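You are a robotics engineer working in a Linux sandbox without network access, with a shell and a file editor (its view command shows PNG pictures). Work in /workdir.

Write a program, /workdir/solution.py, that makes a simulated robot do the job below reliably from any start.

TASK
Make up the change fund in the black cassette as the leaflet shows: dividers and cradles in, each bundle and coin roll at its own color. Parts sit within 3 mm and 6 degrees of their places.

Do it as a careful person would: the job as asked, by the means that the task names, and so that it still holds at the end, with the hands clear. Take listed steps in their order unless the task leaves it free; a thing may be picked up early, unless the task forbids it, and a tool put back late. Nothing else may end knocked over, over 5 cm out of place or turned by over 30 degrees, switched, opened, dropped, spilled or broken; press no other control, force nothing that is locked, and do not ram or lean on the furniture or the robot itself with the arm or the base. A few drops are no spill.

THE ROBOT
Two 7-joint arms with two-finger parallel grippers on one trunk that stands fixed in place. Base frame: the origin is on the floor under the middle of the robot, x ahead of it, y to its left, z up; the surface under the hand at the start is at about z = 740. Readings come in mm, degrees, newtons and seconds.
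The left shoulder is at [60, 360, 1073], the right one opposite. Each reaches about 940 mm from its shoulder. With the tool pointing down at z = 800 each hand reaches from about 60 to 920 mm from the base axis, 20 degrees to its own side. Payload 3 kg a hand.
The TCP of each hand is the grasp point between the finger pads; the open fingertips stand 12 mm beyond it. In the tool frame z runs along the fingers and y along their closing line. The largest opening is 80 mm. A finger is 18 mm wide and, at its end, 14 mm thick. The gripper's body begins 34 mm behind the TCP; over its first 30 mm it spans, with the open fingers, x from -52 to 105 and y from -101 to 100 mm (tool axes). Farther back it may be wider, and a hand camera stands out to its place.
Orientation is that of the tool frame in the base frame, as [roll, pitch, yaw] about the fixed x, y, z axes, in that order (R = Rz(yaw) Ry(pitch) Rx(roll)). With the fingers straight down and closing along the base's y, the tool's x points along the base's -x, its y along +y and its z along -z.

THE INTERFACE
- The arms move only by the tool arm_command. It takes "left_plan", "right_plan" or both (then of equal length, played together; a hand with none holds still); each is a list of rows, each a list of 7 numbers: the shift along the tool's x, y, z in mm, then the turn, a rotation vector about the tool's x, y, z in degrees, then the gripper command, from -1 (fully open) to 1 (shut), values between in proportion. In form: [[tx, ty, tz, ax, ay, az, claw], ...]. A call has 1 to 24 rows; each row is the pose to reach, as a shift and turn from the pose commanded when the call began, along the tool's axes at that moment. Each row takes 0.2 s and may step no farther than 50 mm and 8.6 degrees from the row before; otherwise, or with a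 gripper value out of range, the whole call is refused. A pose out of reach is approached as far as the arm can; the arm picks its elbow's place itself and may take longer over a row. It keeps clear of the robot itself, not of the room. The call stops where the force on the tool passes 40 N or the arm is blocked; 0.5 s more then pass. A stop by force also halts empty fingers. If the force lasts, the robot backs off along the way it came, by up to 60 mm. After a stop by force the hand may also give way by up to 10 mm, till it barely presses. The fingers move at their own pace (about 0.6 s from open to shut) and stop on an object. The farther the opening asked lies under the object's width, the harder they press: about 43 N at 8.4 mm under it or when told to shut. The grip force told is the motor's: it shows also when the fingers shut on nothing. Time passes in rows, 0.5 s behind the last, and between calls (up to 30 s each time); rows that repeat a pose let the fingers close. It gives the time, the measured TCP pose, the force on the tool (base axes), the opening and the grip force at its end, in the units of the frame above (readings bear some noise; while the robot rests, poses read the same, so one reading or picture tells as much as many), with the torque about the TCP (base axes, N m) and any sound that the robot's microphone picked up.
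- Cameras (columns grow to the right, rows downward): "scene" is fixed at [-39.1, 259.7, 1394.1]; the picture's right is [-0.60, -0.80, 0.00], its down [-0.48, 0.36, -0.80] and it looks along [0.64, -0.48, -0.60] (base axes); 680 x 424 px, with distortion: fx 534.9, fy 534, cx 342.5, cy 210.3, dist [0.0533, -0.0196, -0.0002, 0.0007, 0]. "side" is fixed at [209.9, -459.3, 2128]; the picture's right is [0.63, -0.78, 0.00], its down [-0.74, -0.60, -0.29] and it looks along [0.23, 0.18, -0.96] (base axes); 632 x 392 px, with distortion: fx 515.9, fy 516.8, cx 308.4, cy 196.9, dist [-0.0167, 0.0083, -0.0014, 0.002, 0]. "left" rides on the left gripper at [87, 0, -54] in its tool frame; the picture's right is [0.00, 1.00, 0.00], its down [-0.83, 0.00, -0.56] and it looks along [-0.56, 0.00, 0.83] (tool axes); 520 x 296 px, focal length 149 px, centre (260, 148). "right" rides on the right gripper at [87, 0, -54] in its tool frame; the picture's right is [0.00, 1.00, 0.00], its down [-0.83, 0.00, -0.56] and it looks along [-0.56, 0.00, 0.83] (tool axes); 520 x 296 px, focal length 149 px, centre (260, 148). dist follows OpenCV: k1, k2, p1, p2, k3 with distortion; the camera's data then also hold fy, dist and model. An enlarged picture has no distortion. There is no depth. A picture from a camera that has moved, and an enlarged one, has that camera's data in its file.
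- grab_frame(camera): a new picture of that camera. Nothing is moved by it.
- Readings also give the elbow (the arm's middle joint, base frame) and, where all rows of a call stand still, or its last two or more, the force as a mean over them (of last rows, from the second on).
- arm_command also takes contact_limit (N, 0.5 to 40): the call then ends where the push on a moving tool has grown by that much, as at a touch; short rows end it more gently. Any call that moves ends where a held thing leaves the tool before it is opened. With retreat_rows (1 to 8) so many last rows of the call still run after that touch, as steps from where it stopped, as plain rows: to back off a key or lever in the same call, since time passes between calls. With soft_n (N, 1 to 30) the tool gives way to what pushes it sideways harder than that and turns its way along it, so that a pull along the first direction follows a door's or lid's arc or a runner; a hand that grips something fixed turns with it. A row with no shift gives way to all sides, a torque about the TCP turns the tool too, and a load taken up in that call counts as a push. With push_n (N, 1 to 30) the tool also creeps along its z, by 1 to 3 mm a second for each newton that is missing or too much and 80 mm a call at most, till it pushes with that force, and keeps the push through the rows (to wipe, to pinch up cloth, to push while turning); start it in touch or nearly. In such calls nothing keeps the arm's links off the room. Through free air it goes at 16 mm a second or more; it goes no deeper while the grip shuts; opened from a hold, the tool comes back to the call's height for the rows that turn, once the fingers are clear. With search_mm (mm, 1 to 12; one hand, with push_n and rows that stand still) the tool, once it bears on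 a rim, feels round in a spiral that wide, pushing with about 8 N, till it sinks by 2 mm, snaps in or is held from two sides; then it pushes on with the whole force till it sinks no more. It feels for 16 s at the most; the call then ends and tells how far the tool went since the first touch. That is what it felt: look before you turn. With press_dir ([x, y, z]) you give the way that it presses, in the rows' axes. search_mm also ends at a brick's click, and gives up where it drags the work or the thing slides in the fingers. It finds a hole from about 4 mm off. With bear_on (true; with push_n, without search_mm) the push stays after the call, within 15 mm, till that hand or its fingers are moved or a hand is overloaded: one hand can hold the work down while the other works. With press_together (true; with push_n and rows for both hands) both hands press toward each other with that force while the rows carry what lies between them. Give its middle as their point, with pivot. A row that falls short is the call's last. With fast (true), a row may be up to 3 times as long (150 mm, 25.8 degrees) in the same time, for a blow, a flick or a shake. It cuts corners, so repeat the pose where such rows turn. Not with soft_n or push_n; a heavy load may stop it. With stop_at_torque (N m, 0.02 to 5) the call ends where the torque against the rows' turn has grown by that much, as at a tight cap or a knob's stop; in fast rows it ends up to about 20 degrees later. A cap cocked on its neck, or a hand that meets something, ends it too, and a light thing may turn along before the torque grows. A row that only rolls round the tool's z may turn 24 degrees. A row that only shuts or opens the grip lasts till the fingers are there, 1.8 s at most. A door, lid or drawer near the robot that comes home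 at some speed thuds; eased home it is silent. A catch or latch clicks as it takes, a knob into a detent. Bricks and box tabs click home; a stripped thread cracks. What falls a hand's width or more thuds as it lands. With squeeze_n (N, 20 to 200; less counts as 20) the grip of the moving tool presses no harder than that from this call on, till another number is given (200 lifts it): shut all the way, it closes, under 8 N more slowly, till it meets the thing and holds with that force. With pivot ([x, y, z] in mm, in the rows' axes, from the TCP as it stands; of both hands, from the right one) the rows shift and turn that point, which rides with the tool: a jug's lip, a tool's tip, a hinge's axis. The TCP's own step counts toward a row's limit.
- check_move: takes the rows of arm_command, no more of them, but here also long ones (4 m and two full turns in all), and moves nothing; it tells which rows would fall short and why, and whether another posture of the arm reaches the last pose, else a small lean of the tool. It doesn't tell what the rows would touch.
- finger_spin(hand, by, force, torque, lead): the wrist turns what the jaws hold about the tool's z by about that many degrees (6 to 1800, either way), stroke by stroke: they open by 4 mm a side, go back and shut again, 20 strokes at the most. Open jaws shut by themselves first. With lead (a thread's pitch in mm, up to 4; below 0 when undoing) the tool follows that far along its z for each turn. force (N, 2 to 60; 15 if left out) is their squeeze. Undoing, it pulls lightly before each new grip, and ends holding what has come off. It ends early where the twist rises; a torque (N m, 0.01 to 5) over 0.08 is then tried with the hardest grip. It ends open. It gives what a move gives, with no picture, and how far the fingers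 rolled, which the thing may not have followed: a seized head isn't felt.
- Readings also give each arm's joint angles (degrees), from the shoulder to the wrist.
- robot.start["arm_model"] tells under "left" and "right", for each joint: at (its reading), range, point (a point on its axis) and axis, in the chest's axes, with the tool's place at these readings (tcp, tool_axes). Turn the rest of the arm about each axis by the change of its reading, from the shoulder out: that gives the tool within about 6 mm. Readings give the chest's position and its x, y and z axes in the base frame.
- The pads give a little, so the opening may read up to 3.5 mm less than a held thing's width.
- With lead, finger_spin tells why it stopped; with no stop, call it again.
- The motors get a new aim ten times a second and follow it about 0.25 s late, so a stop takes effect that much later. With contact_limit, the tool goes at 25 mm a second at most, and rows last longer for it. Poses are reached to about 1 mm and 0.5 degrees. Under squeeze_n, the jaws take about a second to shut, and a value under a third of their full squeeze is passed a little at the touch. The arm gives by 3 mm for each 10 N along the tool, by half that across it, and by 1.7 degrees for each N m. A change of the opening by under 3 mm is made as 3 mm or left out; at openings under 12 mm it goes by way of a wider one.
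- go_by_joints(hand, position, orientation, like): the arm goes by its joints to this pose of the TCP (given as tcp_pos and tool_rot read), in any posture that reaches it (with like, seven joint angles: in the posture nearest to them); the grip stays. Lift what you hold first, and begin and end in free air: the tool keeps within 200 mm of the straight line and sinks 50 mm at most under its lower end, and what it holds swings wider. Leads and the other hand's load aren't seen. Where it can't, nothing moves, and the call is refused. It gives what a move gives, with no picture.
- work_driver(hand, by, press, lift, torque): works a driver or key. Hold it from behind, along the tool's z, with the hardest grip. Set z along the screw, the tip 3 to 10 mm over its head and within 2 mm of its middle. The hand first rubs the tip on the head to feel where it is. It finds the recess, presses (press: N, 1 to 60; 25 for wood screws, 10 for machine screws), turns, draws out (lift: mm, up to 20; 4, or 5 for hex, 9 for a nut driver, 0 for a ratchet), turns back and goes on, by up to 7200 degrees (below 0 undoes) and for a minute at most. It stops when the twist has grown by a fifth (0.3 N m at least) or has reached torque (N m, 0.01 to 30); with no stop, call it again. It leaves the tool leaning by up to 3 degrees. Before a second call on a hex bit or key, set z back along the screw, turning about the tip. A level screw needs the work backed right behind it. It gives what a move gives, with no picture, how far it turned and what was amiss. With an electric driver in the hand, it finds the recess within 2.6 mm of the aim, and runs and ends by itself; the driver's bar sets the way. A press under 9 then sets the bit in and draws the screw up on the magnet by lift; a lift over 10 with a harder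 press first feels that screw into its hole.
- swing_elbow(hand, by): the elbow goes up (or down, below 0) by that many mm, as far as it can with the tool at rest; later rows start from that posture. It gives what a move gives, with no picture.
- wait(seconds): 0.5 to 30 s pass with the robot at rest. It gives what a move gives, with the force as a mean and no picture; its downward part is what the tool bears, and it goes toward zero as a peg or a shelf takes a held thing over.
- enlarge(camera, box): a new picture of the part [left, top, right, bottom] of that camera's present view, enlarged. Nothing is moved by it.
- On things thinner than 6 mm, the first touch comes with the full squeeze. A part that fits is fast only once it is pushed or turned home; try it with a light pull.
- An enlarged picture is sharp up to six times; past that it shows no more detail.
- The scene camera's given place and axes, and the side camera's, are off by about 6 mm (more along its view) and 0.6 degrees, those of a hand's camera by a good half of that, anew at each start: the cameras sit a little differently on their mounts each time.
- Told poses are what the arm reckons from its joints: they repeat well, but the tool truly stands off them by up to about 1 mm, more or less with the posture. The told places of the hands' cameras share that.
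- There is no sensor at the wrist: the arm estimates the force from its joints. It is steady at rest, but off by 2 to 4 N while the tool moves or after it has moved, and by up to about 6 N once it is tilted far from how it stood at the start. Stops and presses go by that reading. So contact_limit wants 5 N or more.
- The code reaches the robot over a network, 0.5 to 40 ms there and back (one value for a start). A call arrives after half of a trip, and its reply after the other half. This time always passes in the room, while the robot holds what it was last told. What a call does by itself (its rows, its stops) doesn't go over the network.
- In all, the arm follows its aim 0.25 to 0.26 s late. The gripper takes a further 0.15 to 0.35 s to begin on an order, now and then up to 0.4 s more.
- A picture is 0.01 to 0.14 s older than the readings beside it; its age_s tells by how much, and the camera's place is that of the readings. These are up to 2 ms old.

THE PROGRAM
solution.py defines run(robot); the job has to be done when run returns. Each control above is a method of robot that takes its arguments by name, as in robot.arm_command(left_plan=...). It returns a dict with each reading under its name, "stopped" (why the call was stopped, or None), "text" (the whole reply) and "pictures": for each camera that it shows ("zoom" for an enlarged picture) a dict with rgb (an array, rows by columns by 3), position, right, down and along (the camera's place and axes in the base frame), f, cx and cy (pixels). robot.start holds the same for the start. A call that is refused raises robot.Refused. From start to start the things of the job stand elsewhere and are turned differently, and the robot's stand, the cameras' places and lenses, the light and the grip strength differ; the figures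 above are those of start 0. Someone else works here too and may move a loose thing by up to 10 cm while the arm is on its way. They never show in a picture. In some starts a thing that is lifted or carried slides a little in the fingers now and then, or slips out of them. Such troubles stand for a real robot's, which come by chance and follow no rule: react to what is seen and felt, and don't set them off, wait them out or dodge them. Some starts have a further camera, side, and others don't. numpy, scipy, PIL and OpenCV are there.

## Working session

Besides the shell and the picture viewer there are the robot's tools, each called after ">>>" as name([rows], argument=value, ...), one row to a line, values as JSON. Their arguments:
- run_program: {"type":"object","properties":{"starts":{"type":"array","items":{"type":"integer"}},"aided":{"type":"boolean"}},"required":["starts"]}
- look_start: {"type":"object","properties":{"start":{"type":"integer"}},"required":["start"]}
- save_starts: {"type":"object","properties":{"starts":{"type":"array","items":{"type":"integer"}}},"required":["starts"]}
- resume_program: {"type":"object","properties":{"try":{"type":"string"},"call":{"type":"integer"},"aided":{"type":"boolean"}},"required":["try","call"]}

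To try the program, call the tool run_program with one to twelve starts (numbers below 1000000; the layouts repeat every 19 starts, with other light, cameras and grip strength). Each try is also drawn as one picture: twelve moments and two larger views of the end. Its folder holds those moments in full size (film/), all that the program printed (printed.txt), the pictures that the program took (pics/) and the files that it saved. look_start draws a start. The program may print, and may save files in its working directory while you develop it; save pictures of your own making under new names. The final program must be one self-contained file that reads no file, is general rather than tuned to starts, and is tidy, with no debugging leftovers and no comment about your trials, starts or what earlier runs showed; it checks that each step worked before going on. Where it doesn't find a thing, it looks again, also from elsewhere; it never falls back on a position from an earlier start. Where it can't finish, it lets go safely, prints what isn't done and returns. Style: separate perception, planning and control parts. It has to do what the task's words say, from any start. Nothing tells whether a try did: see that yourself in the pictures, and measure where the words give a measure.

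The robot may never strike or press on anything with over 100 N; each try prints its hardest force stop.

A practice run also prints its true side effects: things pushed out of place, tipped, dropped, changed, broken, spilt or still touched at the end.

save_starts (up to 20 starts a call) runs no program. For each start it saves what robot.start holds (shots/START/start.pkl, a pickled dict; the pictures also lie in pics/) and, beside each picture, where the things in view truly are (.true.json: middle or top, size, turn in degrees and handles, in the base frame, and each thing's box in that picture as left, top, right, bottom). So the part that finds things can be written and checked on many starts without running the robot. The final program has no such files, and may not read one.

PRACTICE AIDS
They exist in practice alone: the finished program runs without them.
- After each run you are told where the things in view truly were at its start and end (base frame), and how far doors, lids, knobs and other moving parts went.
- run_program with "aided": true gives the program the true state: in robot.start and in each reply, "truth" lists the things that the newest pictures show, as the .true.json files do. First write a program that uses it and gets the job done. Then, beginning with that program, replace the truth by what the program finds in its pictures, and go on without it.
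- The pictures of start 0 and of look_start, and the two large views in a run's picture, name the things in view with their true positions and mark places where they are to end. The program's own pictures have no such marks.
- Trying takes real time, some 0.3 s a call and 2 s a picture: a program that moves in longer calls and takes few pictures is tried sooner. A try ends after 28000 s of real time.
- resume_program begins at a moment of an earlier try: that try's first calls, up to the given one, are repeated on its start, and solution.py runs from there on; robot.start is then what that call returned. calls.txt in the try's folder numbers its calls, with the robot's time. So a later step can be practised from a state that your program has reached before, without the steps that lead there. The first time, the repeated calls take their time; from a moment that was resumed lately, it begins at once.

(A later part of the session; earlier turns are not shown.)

>>> run_program(starts=[329527,269985,685623,247782,941007,427026,458216,483081,556586,529214])

```text
start 329527: the program ran to its end; ended at 480 s after 384 calls; force stops 0; side effects: none; picture: runs/026_start329527/film.png
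truly, at the start (base frame, mm): bill divider middle [609.0, 128.0, 767.0], turned 9.0 degrees; bill divider middle [603.0, 166.0, 767.0], turned 9.0 degrees; bill divider middle [597.0, 203.0, 767.0], turned 9.0 degrees; one dollar bundle middle [586.0, 279.0, 778.0], turned 9.0 degrees; five dollar bundle middle [574.0, 354.0, 778.0], turned 9.0 degrees; ten dollar bundle middle [591.0, 241.0, 778.0], turned 9.0 degrees; twenty dollar bundle middle [580.0, 316.0, 778.0], turned 9.0 degrees; red coin cradle middle [661.0, -496.0, 753.0], turned -116.0 degrees; penny roll middle [789.0, -316.0, 755.0], turned -90.0 degrees; blue coin cradle middle [623.0, -292.0, 753.0], turned -98.0 degrees; nickel roll middle [789.0, -419.0, 756.0], turned -90.0 degrees; green coin cradle middle [531.0, -441.0, 753.0], turned 138.0 degrees; dime roll middle [789.0, -264.0, 754.0], turned -90.0 degrees; orange coin cradle middle [645.0, -414.0, 753.0], turned -77.0 degrees; quarter roll middle [789.0, -367.0, 757.0], turned -90.0 degrees; bill rack middle [591.0, 241.0, 750.0], turned 9.0 degrees
truly, at the end (base frame, mm): bill divider middle [675.0, -5.0, 770.0], turned 0.0 degrees; bill divider middle [675.0, 24.0, 770.0], turned 0.0 degrees; bill divider middle [675.0, -34.0, 770.0], turned 0.0 degrees; one dollar bundle middle [675.0, 39.0, 781.0], turned 0.0 degrees; five dollar bundle middle [674.0, 10.0, 781.0], turned 0.0 degrees; ten dollar bundle middle [675.0, -19.0, 781.0], turned 0.0 degrees; twenty dollar bundle middle [675.0, -47.0, 781.0], turned 0.0 degrees; red coin cradle middle [627.0, -107.0, 765.0], turned -90.0 degrees; penny roll middle [628.0, -106.0, 776.0], turned -90.0 degrees; blue coin cradle middle [627.0, -175.0, 765.0], turned -90.0 degrees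; nickel roll middle [627.0, -176.0, 777.0], turned -90.0 degrees; green coin cradle middle [724.0, -107.0, 765.0], turned 90.0 degrees; dime roll middle [724.0, -106.0, 775.0], turned -90.0 degrees; orange coin cradle middle [724.0, -174.0, 765.0], turned -90.0 degrees; quarter roll middle [724.0, -173.0, 778.0], turned -90.0 degrees; bill rack middle [591.0, 241.0, 750.0], turned 9.0 degrees
The change fund is made up.

start 269985: the program ran to its end; ended at 513 s after 406 calls; force stops 0; side effects: none; picture: runs/026_start269985/film.png
truly, at the start (base frame, mm): bill divider middle [728.0, 113.0, 767.0], turned 7.0 degrees; bill divider middle [723.0, 150.0, 767.0], turned 7.0 degrees; bill divider middle [718.0, 188.0, 767.0], turned 7.0 degrees; one dollar bundle middle [709.0, 264.0, 778.0], turned 7.0 degrees; five dollar bundle middle [699.0, 339.0, 778.0], turned 7.0 degrees; ten dollar bundle middle [713.0, 226.0, 778.0], turned 7.0 degrees; twenty dollar bundle middle [704.0, 301.0, 778.0], turned 7.0 degrees; red coin cradle middle [634.0, -447.0, 753.0], turned 94.0 degrees; penny roll middle [815.0, -317.0, 755.0], turned -95.0 degrees; blue coin cradle middle [546.0, -183.0, 753.0], turned -91.0 degrees; nickel roll middle [806.0, -421.0, 756.0], turned -95.0 degrees; green coin cradle middle [621.0, -550.0, 753.0], turned 104.0 degrees; dime roll middle [820.0, -266.0, 754.0], turned -95.0 degrees; orange coin cradle middle [592.0, -326.0, 753.0], turned -62.0 degrees; quarter roll middle [811.0, -368.0, 757.0], turned -95.0 degrees; bill rack middle [713.0, 226.0, 750.0], turned 7.0 degrees
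truly, at the end (base frame, mm): bill divider middle [725.0, 24.0, 770.0], turned 0.0 degrees; bill divider middle [725.0, -5.0, 770.0], turned 0.0 degrees; bill divider middle [726.0, -34.0, 770.0], turned 0.0 degrees; one dollar bundle middle [725.0, 39.0, 781.0], turned 0.0 degrees; five dollar bundle middle [724.0, 10.0, 781.0], turned 0.0 degrees; ten dollar bundle middle [725.0, -18.0, 781.0], turned 0.0 degrees; twenty dollar bundle middle [724.0, -48.0, 781.0], turned 0.0 degrees; red coin cradle middle [677.0, -106.0, 765.0], turned 90.0 degrees; penny roll middle [677.0, -106.0, 776.0], turned -90.0 degrees; blue coin cradle middle [677.0, -175.0, 765.0], turned -90.0 degrees; nickel roll middle [678.0, -174.0, 777.0], turned -90.0 degrees; green coin cradle middle [774.0, -106.0, 765.0], turned 90.0 degrees; dime roll middle [774.0, -106.0, 775.0], turned -90.0 degrees; orange coin cradle middle [774.0, -174.0, 765.0], turned -90.0 degrees; quarter roll middle [774.0, -174.0, 778.0], turned -90.0 degrees
The red cradle: it is not where it was seen.
The change fund is made up.

start 685623: the program ran to its end; ended at 646 s after 462 calls; force stops 0; side effects: none; picture: runs/026_start685623/film.png
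truly, at the start (base frame, mm): bill divider middle [611.0, -3.0, 767.0], turned 4.0 degrees; bill divider middle [609.0, 35.0, 767.0], turned 4.0 degrees; bill divider middle [606.0, 73.0, 767.0], turned 4.0 degrees; one dollar bundle middle [601.0, 149.0, 778.0], turned 4.0 degrees; five dollar bundle middle [596.0, 225.0, 778.0], turned 4.0 degrees; ten dollar bundle middle [604.0, 111.0, 778.0], turned 4.0 degrees; twenty dollar bundle middle [599.0, 187.0, 778.0], turned 4.0 degrees; red coin cradle middle [591.0, -565.0, 753.0], turned 126.0 degrees; penny roll middle [818.0, -471.0, 755.0], turned -84.0 degrees; blue coin cradle middle [535.0, -294.0, 753.0], turned -62.0 degrees; nickel roll middle [829.0, -574.0, 756.0], turned -84.0 degrees; green coin cradle middle [625.0, -683.0, 753.0], turned -148.0 degrees; dime roll middle [813.0, -420.0, 754.0], turned -84.0 degrees; orange coin cradle middle [668.0, -411.0, 753.0], turned -163.0 degrees; quarter roll middle [824.0, -522.0, 757.0], turned -84.0 degrees; bill rack middle [604.0, 111.0, 750.0], turned 4.0 degrees
truly, at the end (base frame, mm): bill divider middle [726.0, -134.0, 770.0], turned 0.0 degrees; bill divider middle [725.0, -105.0, 770.0], turned 0.0 degrees; bill divider middle [726.0, -76.0, 770.0], turned 0.0 degrees; one dollar bundle middle [725.0, -61.0, 781.0], turned 0.0 degrees; five dollar bundle middle [724.0, -90.0, 781.0], turned 0.0 degrees; ten dollar bundle middle [724.0, -119.0, 781.0], turned 0.0 degrees; twenty dollar bundle middle [725.0, -148.0, 781.0], turned 0.0 degrees; red coin cradle middle [677.0, -206.0, 765.0], turned 90.0 degrees; penny roll middle [677.0, -206.0, 776.0], turned -90.0 degrees; blue coin cradle middle [677.0, -275.0, 765.0], turned -90.0 degrees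; nickel roll middle [678.0, -275.0, 777.0], turned -90.0 degrees; green coin cradle middle [774.0, -206.0, 765.0], turned -90.0 degrees; dime roll middle [774.0, -206.0, 775.0], turned -90.0 degrees; orange coin cradle middle [773.0, -275.0, 765.0], turned -90.0 degrees; quarter roll middle [773.0, -275.0, 778.0], turned -90.0 degrees
The divider: it is not where it was seen.
The red bundle: it slipped out of the fingers.
The yellow bundle: it does not seem to sit right.
The change fund is made up.

start 247782: the program ran to its end; ended at 497 s after 406 calls; force stops 0; side effects: none; picture: runs/026_start247782/film.png
truly, at the start (base frame, mm): bill divider middle [683.0, 107.0, 767.0], turned 26.0 degrees; bill divider middle [666.0, 141.0, 767.0], turned 26.0 degrees; bill divider middle [649.0, 175.0, 767.0], turned 26.0 degrees; one dollar bundle middle [615.0, 243.0, 778.0], turned 26.0 degrees; five dollar bundle middle [582.0, 311.0, 778.0], turned 26.0 degrees; ten dollar bundle middle [632.0, 209.0, 778.0], turned 26.0 degrees; twenty dollar bundle middle [599.0, 277.0, 778.0], turned 26.0 degrees; red coin cradle middle [592.0, -392.0, 753.0], turned -83.0 degrees; penny roll middle [705.0, -374.0, 755.0], turned -83.0 degrees; blue coin cradle middle [427.0, -190.0, 753.0], turned 91.0 degrees; nickel roll middle [717.0, -477.0, 756.0], turned -83.0 degrees; green coin cradle middle [502.0, -567.0, 753.0], turned -34.0 degrees; dime roll middle [699.0, -323.0, 754.0], turned -83.0 degrees; orange coin cradle middle [421.0, -423.0, 753.0], turned 6.0 degrees; quarter roll middle [711.0, -425.0, 757.0], turned -83.0 degrees; bill rack middle [632.0, 209.0, 750.0], turned 26.0 degrees
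truly, at the end (base frame, mm): bill divider middle [625.0, -25.0, 770.0], turned 0.0 degrees; bill divider middle [625.0, -55.0, 770.0], turned 0.0 degrees; bill divider middle [625.0, -83.0, 770.0], turned 0.0 degrees; one dollar bundle middle [624.0, -11.0, 781.0], turned 0.0 degrees; five dollar bundle middle [625.0, -40.0, 781.0], turned 0.0 degrees; ten dollar bundle middle [624.0, -69.0, 781.0], turned 0.0 degrees; twenty dollar bundle middle [624.0, -98.0, 781.0], turned 0.0 degrees; red coin cradle middle [577.0, -157.0, 765.0], turned -90.0 degrees; penny roll middle [577.0, -157.0, 776.0], turned -90.0 degrees; blue coin cradle middle [577.0, -225.0, 765.0], turned 90.0 degrees; nickel roll middle [577.0, -225.0, 777.0], turned -90.0 degrees; green coin cradle middle [674.0, -157.0, 765.0], turned -90.0 degrees; dime roll middle [673.0, -156.0, 775.0], turned -90.0 degrees; orange coin cradle middle [674.0, -225.0, 765.0], turned 90.0 degrees; quarter roll middle [673.0, -224.0, 778.0], turned -90.0 degrees; coin roll rest middle [708.0, -401.0, 744.0], turned -83.0 degrees
The change fund is made up.

start 941007: the program ran to its end; ended at 644 s after 486 calls; force stops 0; side effects: none; picture: runs/026_start941007/film.png
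truly, at the start (base frame, mm): bill divider middle [589.0, 123.0, 767.0], turned -11.0 degrees; bill divider middle [666.0, 74.0, 762.0], turned 0.0 degrees; bill divider middle [603.0, 198.0, 767.0], turned -11.0 degrees; one dollar bundle middle [617.0, 273.0, 778.0], turned -11.0 degrees; five dollar bundle middle [632.0, 347.0, 778.0], turned -11.0 degrees; ten dollar bundle middle [610.0, 235.0, 778.0], turned -11.0 degrees; twenty dollar bundle middle [624.0, 310.0, 778.0], turned -11.0 degrees; red coin cradle middle [426.0, -321.0, 753.0], turned -154.0 degrees; penny roll middle [799.0, -350.0, 755.0], turned -94.0 degrees; blue coin cradle middle [497.0, -220.0, 753.0], turned 107.0 degrees; nickel roll middle [792.0, -453.0, 756.0], turned -94.0 degrees; green coin cradle middle [610.0, -476.0, 753.0], turned 143.0 degrees; dime roll middle [802.0, -298.0, 754.0], turned -94.0 degrees; orange coin cradle middle [543.0, -311.0, 753.0], turned -59.0 degrees; quarter roll middle [796.0, -401.0, 757.0], turned -94.0 degrees; bill rack middle [610.0, 235.0, 750.0], turned -11.0 degrees
truly, at the end (base frame, mm): bill divider middle [675.0, -5.0, 770.0], turned 0.0 degrees; bill divider middle [676.0, -34.0, 770.0], turned 0.0 degrees; bill divider middle [676.0, 24.0, 770.0], turned 0.0 degrees; one dollar bundle middle [675.0, 38.0, 781.0], turned 0.0 degrees; five dollar bundle middle [675.0, 10.0, 781.0], turned 0.0 degrees; ten dollar bundle middle [674.0, -19.0, 781.0], turned 0.0 degrees; twenty dollar bundle middle [675.0, -48.0, 781.0], turned 0.0 degrees; red coin cradle middle [627.0, -107.0, 765.0], turned -90.0 degrees; penny roll middle [628.0, -106.0, 776.0], turned -90.0 degrees; blue coin cradle middle [627.0, -175.0, 765.0], turned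 90.0 degrees; nickel roll middle [628.0, -175.0, 777.0], turned -90.0 degrees; green coin cradle middle [723.0, -107.0, 765.0], turned 90.0 degrees; dime roll middle [724.0, -106.0, 775.0], turned -90.0 degrees; orange coin cradle middle [723.0, -175.0, 765.0], turned -90.0 degrees; quarter roll middle [724.0, -175.0, 778.0], turned -90.0 degrees; bill rack middle [610.0, 235.0, 750.0], turned -11.0 degrees
The divider: the fingers missed it.
The divider: it does not seem to sit right.
The change fund is made up.

start 427026: the program ran to its end; ended at 562 s after 436 calls; force stops 0; side effects: none; picture: runs/026_start427026/film.png
truly, at the start (base frame, mm): bill divider middle [526.0, 157.0, 767.0], turned -7.0 degrees; bill divider middle [530.0, 195.0, 767.0], turned -7.0 degrees; bill divider middle [535.0, 232.0, 767.0], turned -7.0 degrees; one dollar bundle middle [545.0, 308.0, 778.0], turned -7.0 degrees; five dollar bundle middle [554.0, 383.0, 778.0], turned -7.0 degrees; ten dollar bundle middle [540.0, 270.0, 778.0], turned -7.0 degrees; twenty dollar bundle middle [549.0, 345.0, 778.0], turned -7.0 degrees; red coin cradle middle [629.0, -309.0, 753.0], turned -77.0 degrees; penny roll middle [760.0, -312.0, 755.0], turned -97.0 degrees; blue coin cradle middle [627.0, -225.0, 753.0], turned -76.0 degrees; nickel roll middle [746.0, -415.0, 756.0], turned -97.0 degrees; green coin cradle middle [544.0, -438.0, 753.0], turned -49.0 degrees; dime roll middle [767.0, -261.0, 754.0], turned -97.0 degrees; orange coin cradle middle [464.0, -231.0, 753.0], turned 129.0 degrees; quarter roll middle [753.0, -362.0, 757.0], turned -97.0 degrees; bill rack middle [540.0, 270.0, 750.0], turned -7.0 degrees
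truly, at the end (base frame, mm): bill divider middle [625.0, 16.0, 770.0], turned 0.0 degrees; bill divider middle [625.0, 45.0, 770.0], turned 0.0 degrees; bill divider middle [625.0, 75.0, 770.0], turned 0.0 degrees; one dollar bundle middle [625.0, 89.0, 781.0], turned 0.0 degrees; five dollar bundle middle [624.0, 60.0, 781.0], turned 0.0 degrees; ten dollar bundle middle [625.0, 31.0, 781.0], turned 0.0 degrees; twenty dollar bundle middle [624.0, 2.0, 781.0], turned 0.0 degrees; red coin cradle middle [577.0, -57.0, 765.0], turned -90.0 degrees; penny roll middle [577.0, -56.0, 776.0], turned -90.0 degrees; blue coin cradle middle [577.0, -125.0, 765.0], turned -90.0 degrees; nickel roll middle [578.0, -124.0, 777.0], turned -90.0 degrees; green coin cradle middle [674.0, -57.0, 765.0], turned -90.0 degrees; dime roll middle [673.0, -56.0, 775.0], turned -90.0 degrees; orange coin cradle middle [673.0, -124.0, 765.0], turned 90.0 degrees; quarter roll middle [674.0, -124.0, 778.0], turned -90.0 degrees; bill rack middle [540.0, 270.0, 750.0], turned -7.0 degrees
The blue cradle: it is not where it was seen.
The purple bundle: it slipped out of the fingers.
The change fund is made up.

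start 458216: the program ran to its end; ended at 549 s after 433 calls; force stops 0; side effects: none; picture: runs/026_start458216/film.png
truly, at the start (base frame, mm): bill divider middle [620.0, 49.0, 767.0], turned -15.0 degrees; bill divider middle [630.0, 86.0, 767.0], turned -15.0 degrees; bill divider middle [640.0, 122.0, 767.0], turned -15.0 degrees; one dollar bundle middle [659.0, 196.0, 778.0], turned -15.0 degrees; five dollar bundle middle [679.0, 269.0, 778.0], turned -15.0 degrees; ten dollar bundle middle [650.0, 159.0, 778.0], turned -15.0 degrees; twenty dollar bundle middle [669.0, 232.0, 778.0], turned -15.0 degrees; red coin cradle middle [431.0, -426.0, 753.0], turned 56.0 degrees; penny roll middle [724.0, -484.0, 755.0], turned -101.0 degrees; blue coin cradle middle [576.0, -377.0, 753.0], turned -93.0 degrees; nickel roll middle [703.0, -586.0, 756.0], turned -101.0 degrees; green coin cradle middle [368.0, -596.0, 753.0], turned -153.0 degrees; dime roll middle [734.0, -434.0, 754.0], turned -101.0 degrees; orange coin cradle middle [592.0, -463.0, 753.0], turned -69.0 degrees; quarter roll middle [714.0, -534.0, 757.0], turned -101.0 degrees; bill rack middle [650.0, 159.0, 750.0], turned -15.0 degrees
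truly, at the end (base frame, mm): bill divider middle [625.0, -133.0, 770.0], turned 0.0 degrees; bill divider middle [625.0, -105.0, 770.0], turned 0.0 degrees; bill divider middle [624.0, -75.0, 770.0], turned 0.0 degrees; one dollar bundle middle [625.0, -62.0, 781.0], turned 0.0 degrees; five dollar bundle middle [624.0, -90.0, 781.0], turned 0.0 degrees; ten dollar bundle middle [625.0, -119.0, 781.0], turned 0.0 degrees; twenty dollar bundle middle [624.0, -148.0, 781.0], turned 0.0 degrees; red coin cradle middle [577.0, -206.0, 765.0], turned 90.0 degrees; penny roll middle [578.0, -207.0, 776.0], turned -90.0 degrees; blue coin cradle middle [577.0, -275.0, 765.0], turned -90.0 degrees; nickel roll middle [578.0, -275.0, 777.0], turned -90.0 degrees; green coin cradle middle [674.0, -206.0, 765.0], turned -90.0 degrees; dime roll middle [674.0, -205.0, 775.0], turned -90.0 degrees; orange coin cradle middle [674.0, -275.0, 765.0], turned -90.0 degrees; quarter roll middle [673.0, -274.0, 778.0], turned -90.0 degrees; coin roll rest middle [718.0, -510.0, 744.0], turned -101.0 degrees
The orange cradle: it slipped out of the fingers.
The change fund is made up.

start 483081: the program ran to its end; ended at 558 s after 423 calls; force stops 0; side effects: none; picture: runs/026_start483081/film.png
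truly, at the start (base frame, mm): bill divider middle [748.0, 121.0, 767.0], turned 17.0 degrees; bill divider middle [737.0, 157.0, 767.0], turned 17.0 degrees; bill divider middle [726.0, 194.0, 767.0], turned 17.0 degrees; one dollar bundle middle [703.0, 266.0, 778.0], turned 17.0 degrees; five dollar bundle middle [680.0, 339.0, 778.0], turned 17.0 degrees; ten dollar bundle middle [714.0, 230.0, 778.0], turned 17.0 degrees; twenty dollar bundle middle [692.0, 303.0, 778.0], turned 17.0 degrees; red coin cradle middle [567.0, -354.0, 753.0], turned -79.0 degrees; penny roll middle [825.0, -340.0, 755.0], turned -90.0 degrees; blue coin cradle middle [677.0, -280.0, 753.0], turned -92.0 degrees; nickel roll middle [825.0, -444.0, 756.0], turned -90.0 degrees; green coin cradle middle [627.0, -486.0, 753.0], turned -150.0 degrees; dime roll middle [825.0, -288.0, 754.0], turned -90.0 degrees; orange coin cradle middle [689.0, -353.0, 753.0], turned -84.0 degrees; quarter roll middle [825.0, -391.0, 757.0], turned -90.0 degrees; bill rack middle [714.0, 230.0, 750.0], turned 17.0 degrees
truly, at the end (base frame, mm): bill divider middle [726.0, 24.0, 770.0], turned 0.0 degrees; bill divider middle [724.0, -5.0, 770.0], turned 0.0 degrees; bill divider middle [725.0, -33.0, 770.0], turned 0.0 degrees; one dollar bundle middle [725.0, 39.0, 781.0], turned 0.0 degrees; five dollar bundle middle [725.0, 10.0, 781.0], turned 0.0 degrees; ten dollar bundle middle [725.0, -19.0, 781.0], turned 0.0 degrees; twenty dollar bundle middle [725.0, -48.0, 781.0], turned 0.0 degrees; red coin cradle middle [677.0, -107.0, 765.0], turned -90.0 degrees; penny roll middle [677.0, -107.0, 776.0], turned -90.0 degrees; blue coin cradle middle [677.0, -175.0, 765.0], turned -90.0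 degrees; nickel roll middle [678.0, -175.0, 777.0], turned -90.0 degrees; green coin cradle middle [774.0, -107.0, 765.0], turned -90.0 degrees; dime roll middle [774.0, -106.0, 775.0], turned -90.0 degrees; orange coin cradle middle [773.0, -175.0, 765.0], turned -90.0 degrees; quarter roll middle [773.0, -174.0, 778.0], turned -90.0 degrees
The red roll: it does not seem to sit right.
The yellow bundle: it does not seem to sit right.
The change fund is made up.

start 556586: the program ran to its end; ended at 519 s after 411 calls; force stops 0; side effects: none; picture: runs/026_start556586/film.png
truly, at the start (base frame, mm): bill divider middle [545.0, -38.0, 767.0], turned -1.0 degrees; bill divider middle [546.0, 0.0, 767.0], turned -1.0 degrees; bill divider middle [547.0, 38.0, 767.0], turned -1.0 degrees; one dollar bundle middle [548.0, 114.0, 778.0], turned -1.0 degrees; five dollar bundle middle [549.0, 190.0, 778.0], turned -1.0 degrees; ten dollar bundle middle [547.0, 76.0, 778.0], turned -1.0 degrees; twenty dollar bundle middle [549.0, 152.0, 778.0], turned -1.0 degrees; red coin cradle middle [618.0, -580.0, 753.0], turned -143.0 degrees; penny roll middle [721.0, -491.0, 755.0], turned -86.0 degrees; blue coin cradle middle [609.0, -454.0, 753.0], turned -108.0 degrees; nickel roll middle [728.0, -594.0, 756.0], turned -86.0 degrees; green coin cradle middle [455.0, -642.0, 753.0], turned 141.0 degrees; dime roll middle [717.0, -440.0, 754.0], turned -86.0 degrees; orange coin cradle middle [398.0, -407.0, 753.0], turned -88.0 degrees; quarter roll middle [724.0, -542.0, 757.0], turned -86.0 degrees; change fund cassette middle [625.0, -230.0, 761.0], turned -90.0 degrees
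truly, at the end (base frame, mm): bill divider middle [625.0, -155.0, 770.0], turned 0.0 degrees; bill divider middle [625.0, -126.0, 770.0], turned 0.0 degrees; bill divider middle [626.0, -184.0, 770.0], turned 0.0 degrees; one dollar bundle middle [624.0, -110.0, 781.0], turned 0.0 degrees; five dollar bundle middle [625.0, -140.0, 781.0], turned 0.0 degrees; ten dollar bundle middle [625.0, -168.0, 781.0], turned 0.0 degrees; twenty dollar bundle middle [625.0, -198.0, 781.0], turned 0.0 degrees; red coin cradle middle [577.0, -256.0, 765.0], turned -90.0 degrees; penny roll middle [577.0, -257.0, 776.0], turned -90.0 degrees; blue coin cradle middle [577.0, -325.0, 765.0], turned -90.0 degrees; nickel roll middle [577.0, -325.0, 777.0], turned -90.0 degrees; green coin cradle middle [673.0, -257.0, 765.0], turned 90.0 degrees; dime roll middle [674.0, -256.0, 775.0], turned -90.0 degrees; orange coin cradle middle [674.0, -325.0, 765.0], turned -90.0 degrees; quarter roll middle [674.0, -324.0, 778.0], turned -90.0 degrees; coin roll rest middle [723.0, -518.0, 744.0], turned -86.0 degrees
The yellow bundle: it slipped out of the fingers.
The change fund is made up.

start 529214: the program ran to its end; ended at 550 s after 445 calls; force stops 0; side effects: none; picture: runs/026_start529214/film.png
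truly, at the start (base frame, mm): bill divider middle [664.0, 62.0, 767.0], turned -3.0 degrees; bill divider middle [666.0, 100.0, 767.0], turned -3.0 degrees; bill divider middle [668.0, 138.0, 767.0], turned -3.0 degrees; one dollar bundle middle [672.0, 213.0, 778.0], turned -3.0 degrees; five dollar bundle middle [676.0, 289.0, 778.0], turned -3.0 degrees; ten dollar bundle middle [670.0, 175.0, 778.0], turned -3.0 degrees; twenty dollar bundle middle [674.0, 251.0, 778.0], turned -3.0 degrees; red coin cradle middle [548.0, -463.0, 753.0], turned -99.0 degrees; penny roll middle [743.0, -420.0, 755.0], turned -82.0 degrees; blue coin cradle middle [561.0, -335.0, 753.0], turned -98.0 degrees; nickel roll middle [757.0, -522.0, 756.0], turned -82.0 degrees; green coin cradle middle [590.0, -582.0, 753.0], turned -61.0 degrees; dime roll middle [735.0, -369.0, 754.0], turned -82.0 degrees; orange coin cradle middle [620.0, -398.0, 753.0], turned -91.0 degrees; quarter roll middle [750.0, -470.0, 757.0], turned -82.0 degrees; bill rack middle [670.0, 175.0, 750.0], turned -3.0 degrees
truly, at the end (base frame, mm): bill divider middle [675.0, -55.0, 770.0], turned 0.0 degrees; bill divider middle [674.0, -84.0, 770.0], turned 0.0 degrees; bill divider middle [675.0, -26.0, 770.0], turned 0.0 degrees; one dollar bundle middle [675.0, -12.0, 781.0], turned 0.0 degrees; five dollar bundle middle [675.0, -40.0, 781.0], turned 0.0 degrees; ten dollar bundle middle [674.0, -69.0, 781.0], turned 0.0 degrees; twenty dollar bundle middle [675.0, -98.0, 781.0], turned 0.0 degrees; red coin cradle middle [627.0, -157.0, 765.0], turned -90.0 degrees; penny roll middle [627.0, -157.0, 776.0], turned -90.0 degrees; blue coin cradle middle [627.0, -225.0, 765.0], turned -90.0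 degrees; nickel roll middle [628.0, -225.0, 777.0], turned -90.0 degrees; green coin cradle middle [723.0, -157.0, 765.0], turned -90.0 degrees; dime roll middle [722.0, -157.0, 775.0], turned -90.0 degrees; orange coin cradle middle [724.0, -225.0, 765.0], turned -90.0 degrees; quarter roll middle [723.0, -225.0, 778.0], turned -90.0 degrees; coin roll rest middle [747.0, -446.0, 744.0], turned -82.0 degrees
The blue cradle: it slipped out of the fingers.
The change fund is made up.
```

```bash
cd /workdir && md5sum solution.py solution_keep.py runs/026_start*/solution.py | awk '{print $1}' | sort | uniq -c && for d in runs/026_start*; do echo "$d: $(tr '\n' '|' < $d/printed.txt)"; done
```

```text
     12 a8f37c15e1281ac51eabab7435edec3f
runs/026_start247782: The change fund is made up.|
runs/026_start269985: The red cradle: it is not where it was seen.|The change fund is made up.|
runs/026_start329527: The change fund is made up.|
runs/026_start427026: The blue cradle: it is not where it was seen.|The purple bundle: it slipped out of the fingers.|The change fund is made up.|
runs/026_start458216: The orange cradle: it slipped out of the fingers.|The change fund is made up.|
runs/026_start483081: The red roll: it does not seem to sit right.|The yellow bundle: it does not seem to sit right.|The change fund is made up.|
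runs/026_start529214: The blue cradle: it slipped out of the fingers.|The change fund is made up.|
runs/026_start556586: The yellow bundle: it slipped out of the fingers.|The change fund is made up.|
runs/026_start685623: The divider: it is not where it was seen.|The red bundle: it slipped out of the fingers.|The yellow bundle: it does not seem to sit right.|The change fund is made up.|
runs/026_start941007: The divider: the fingers missed it.|The divider: it does not seem to sit right.|The change fund is made up.|
```

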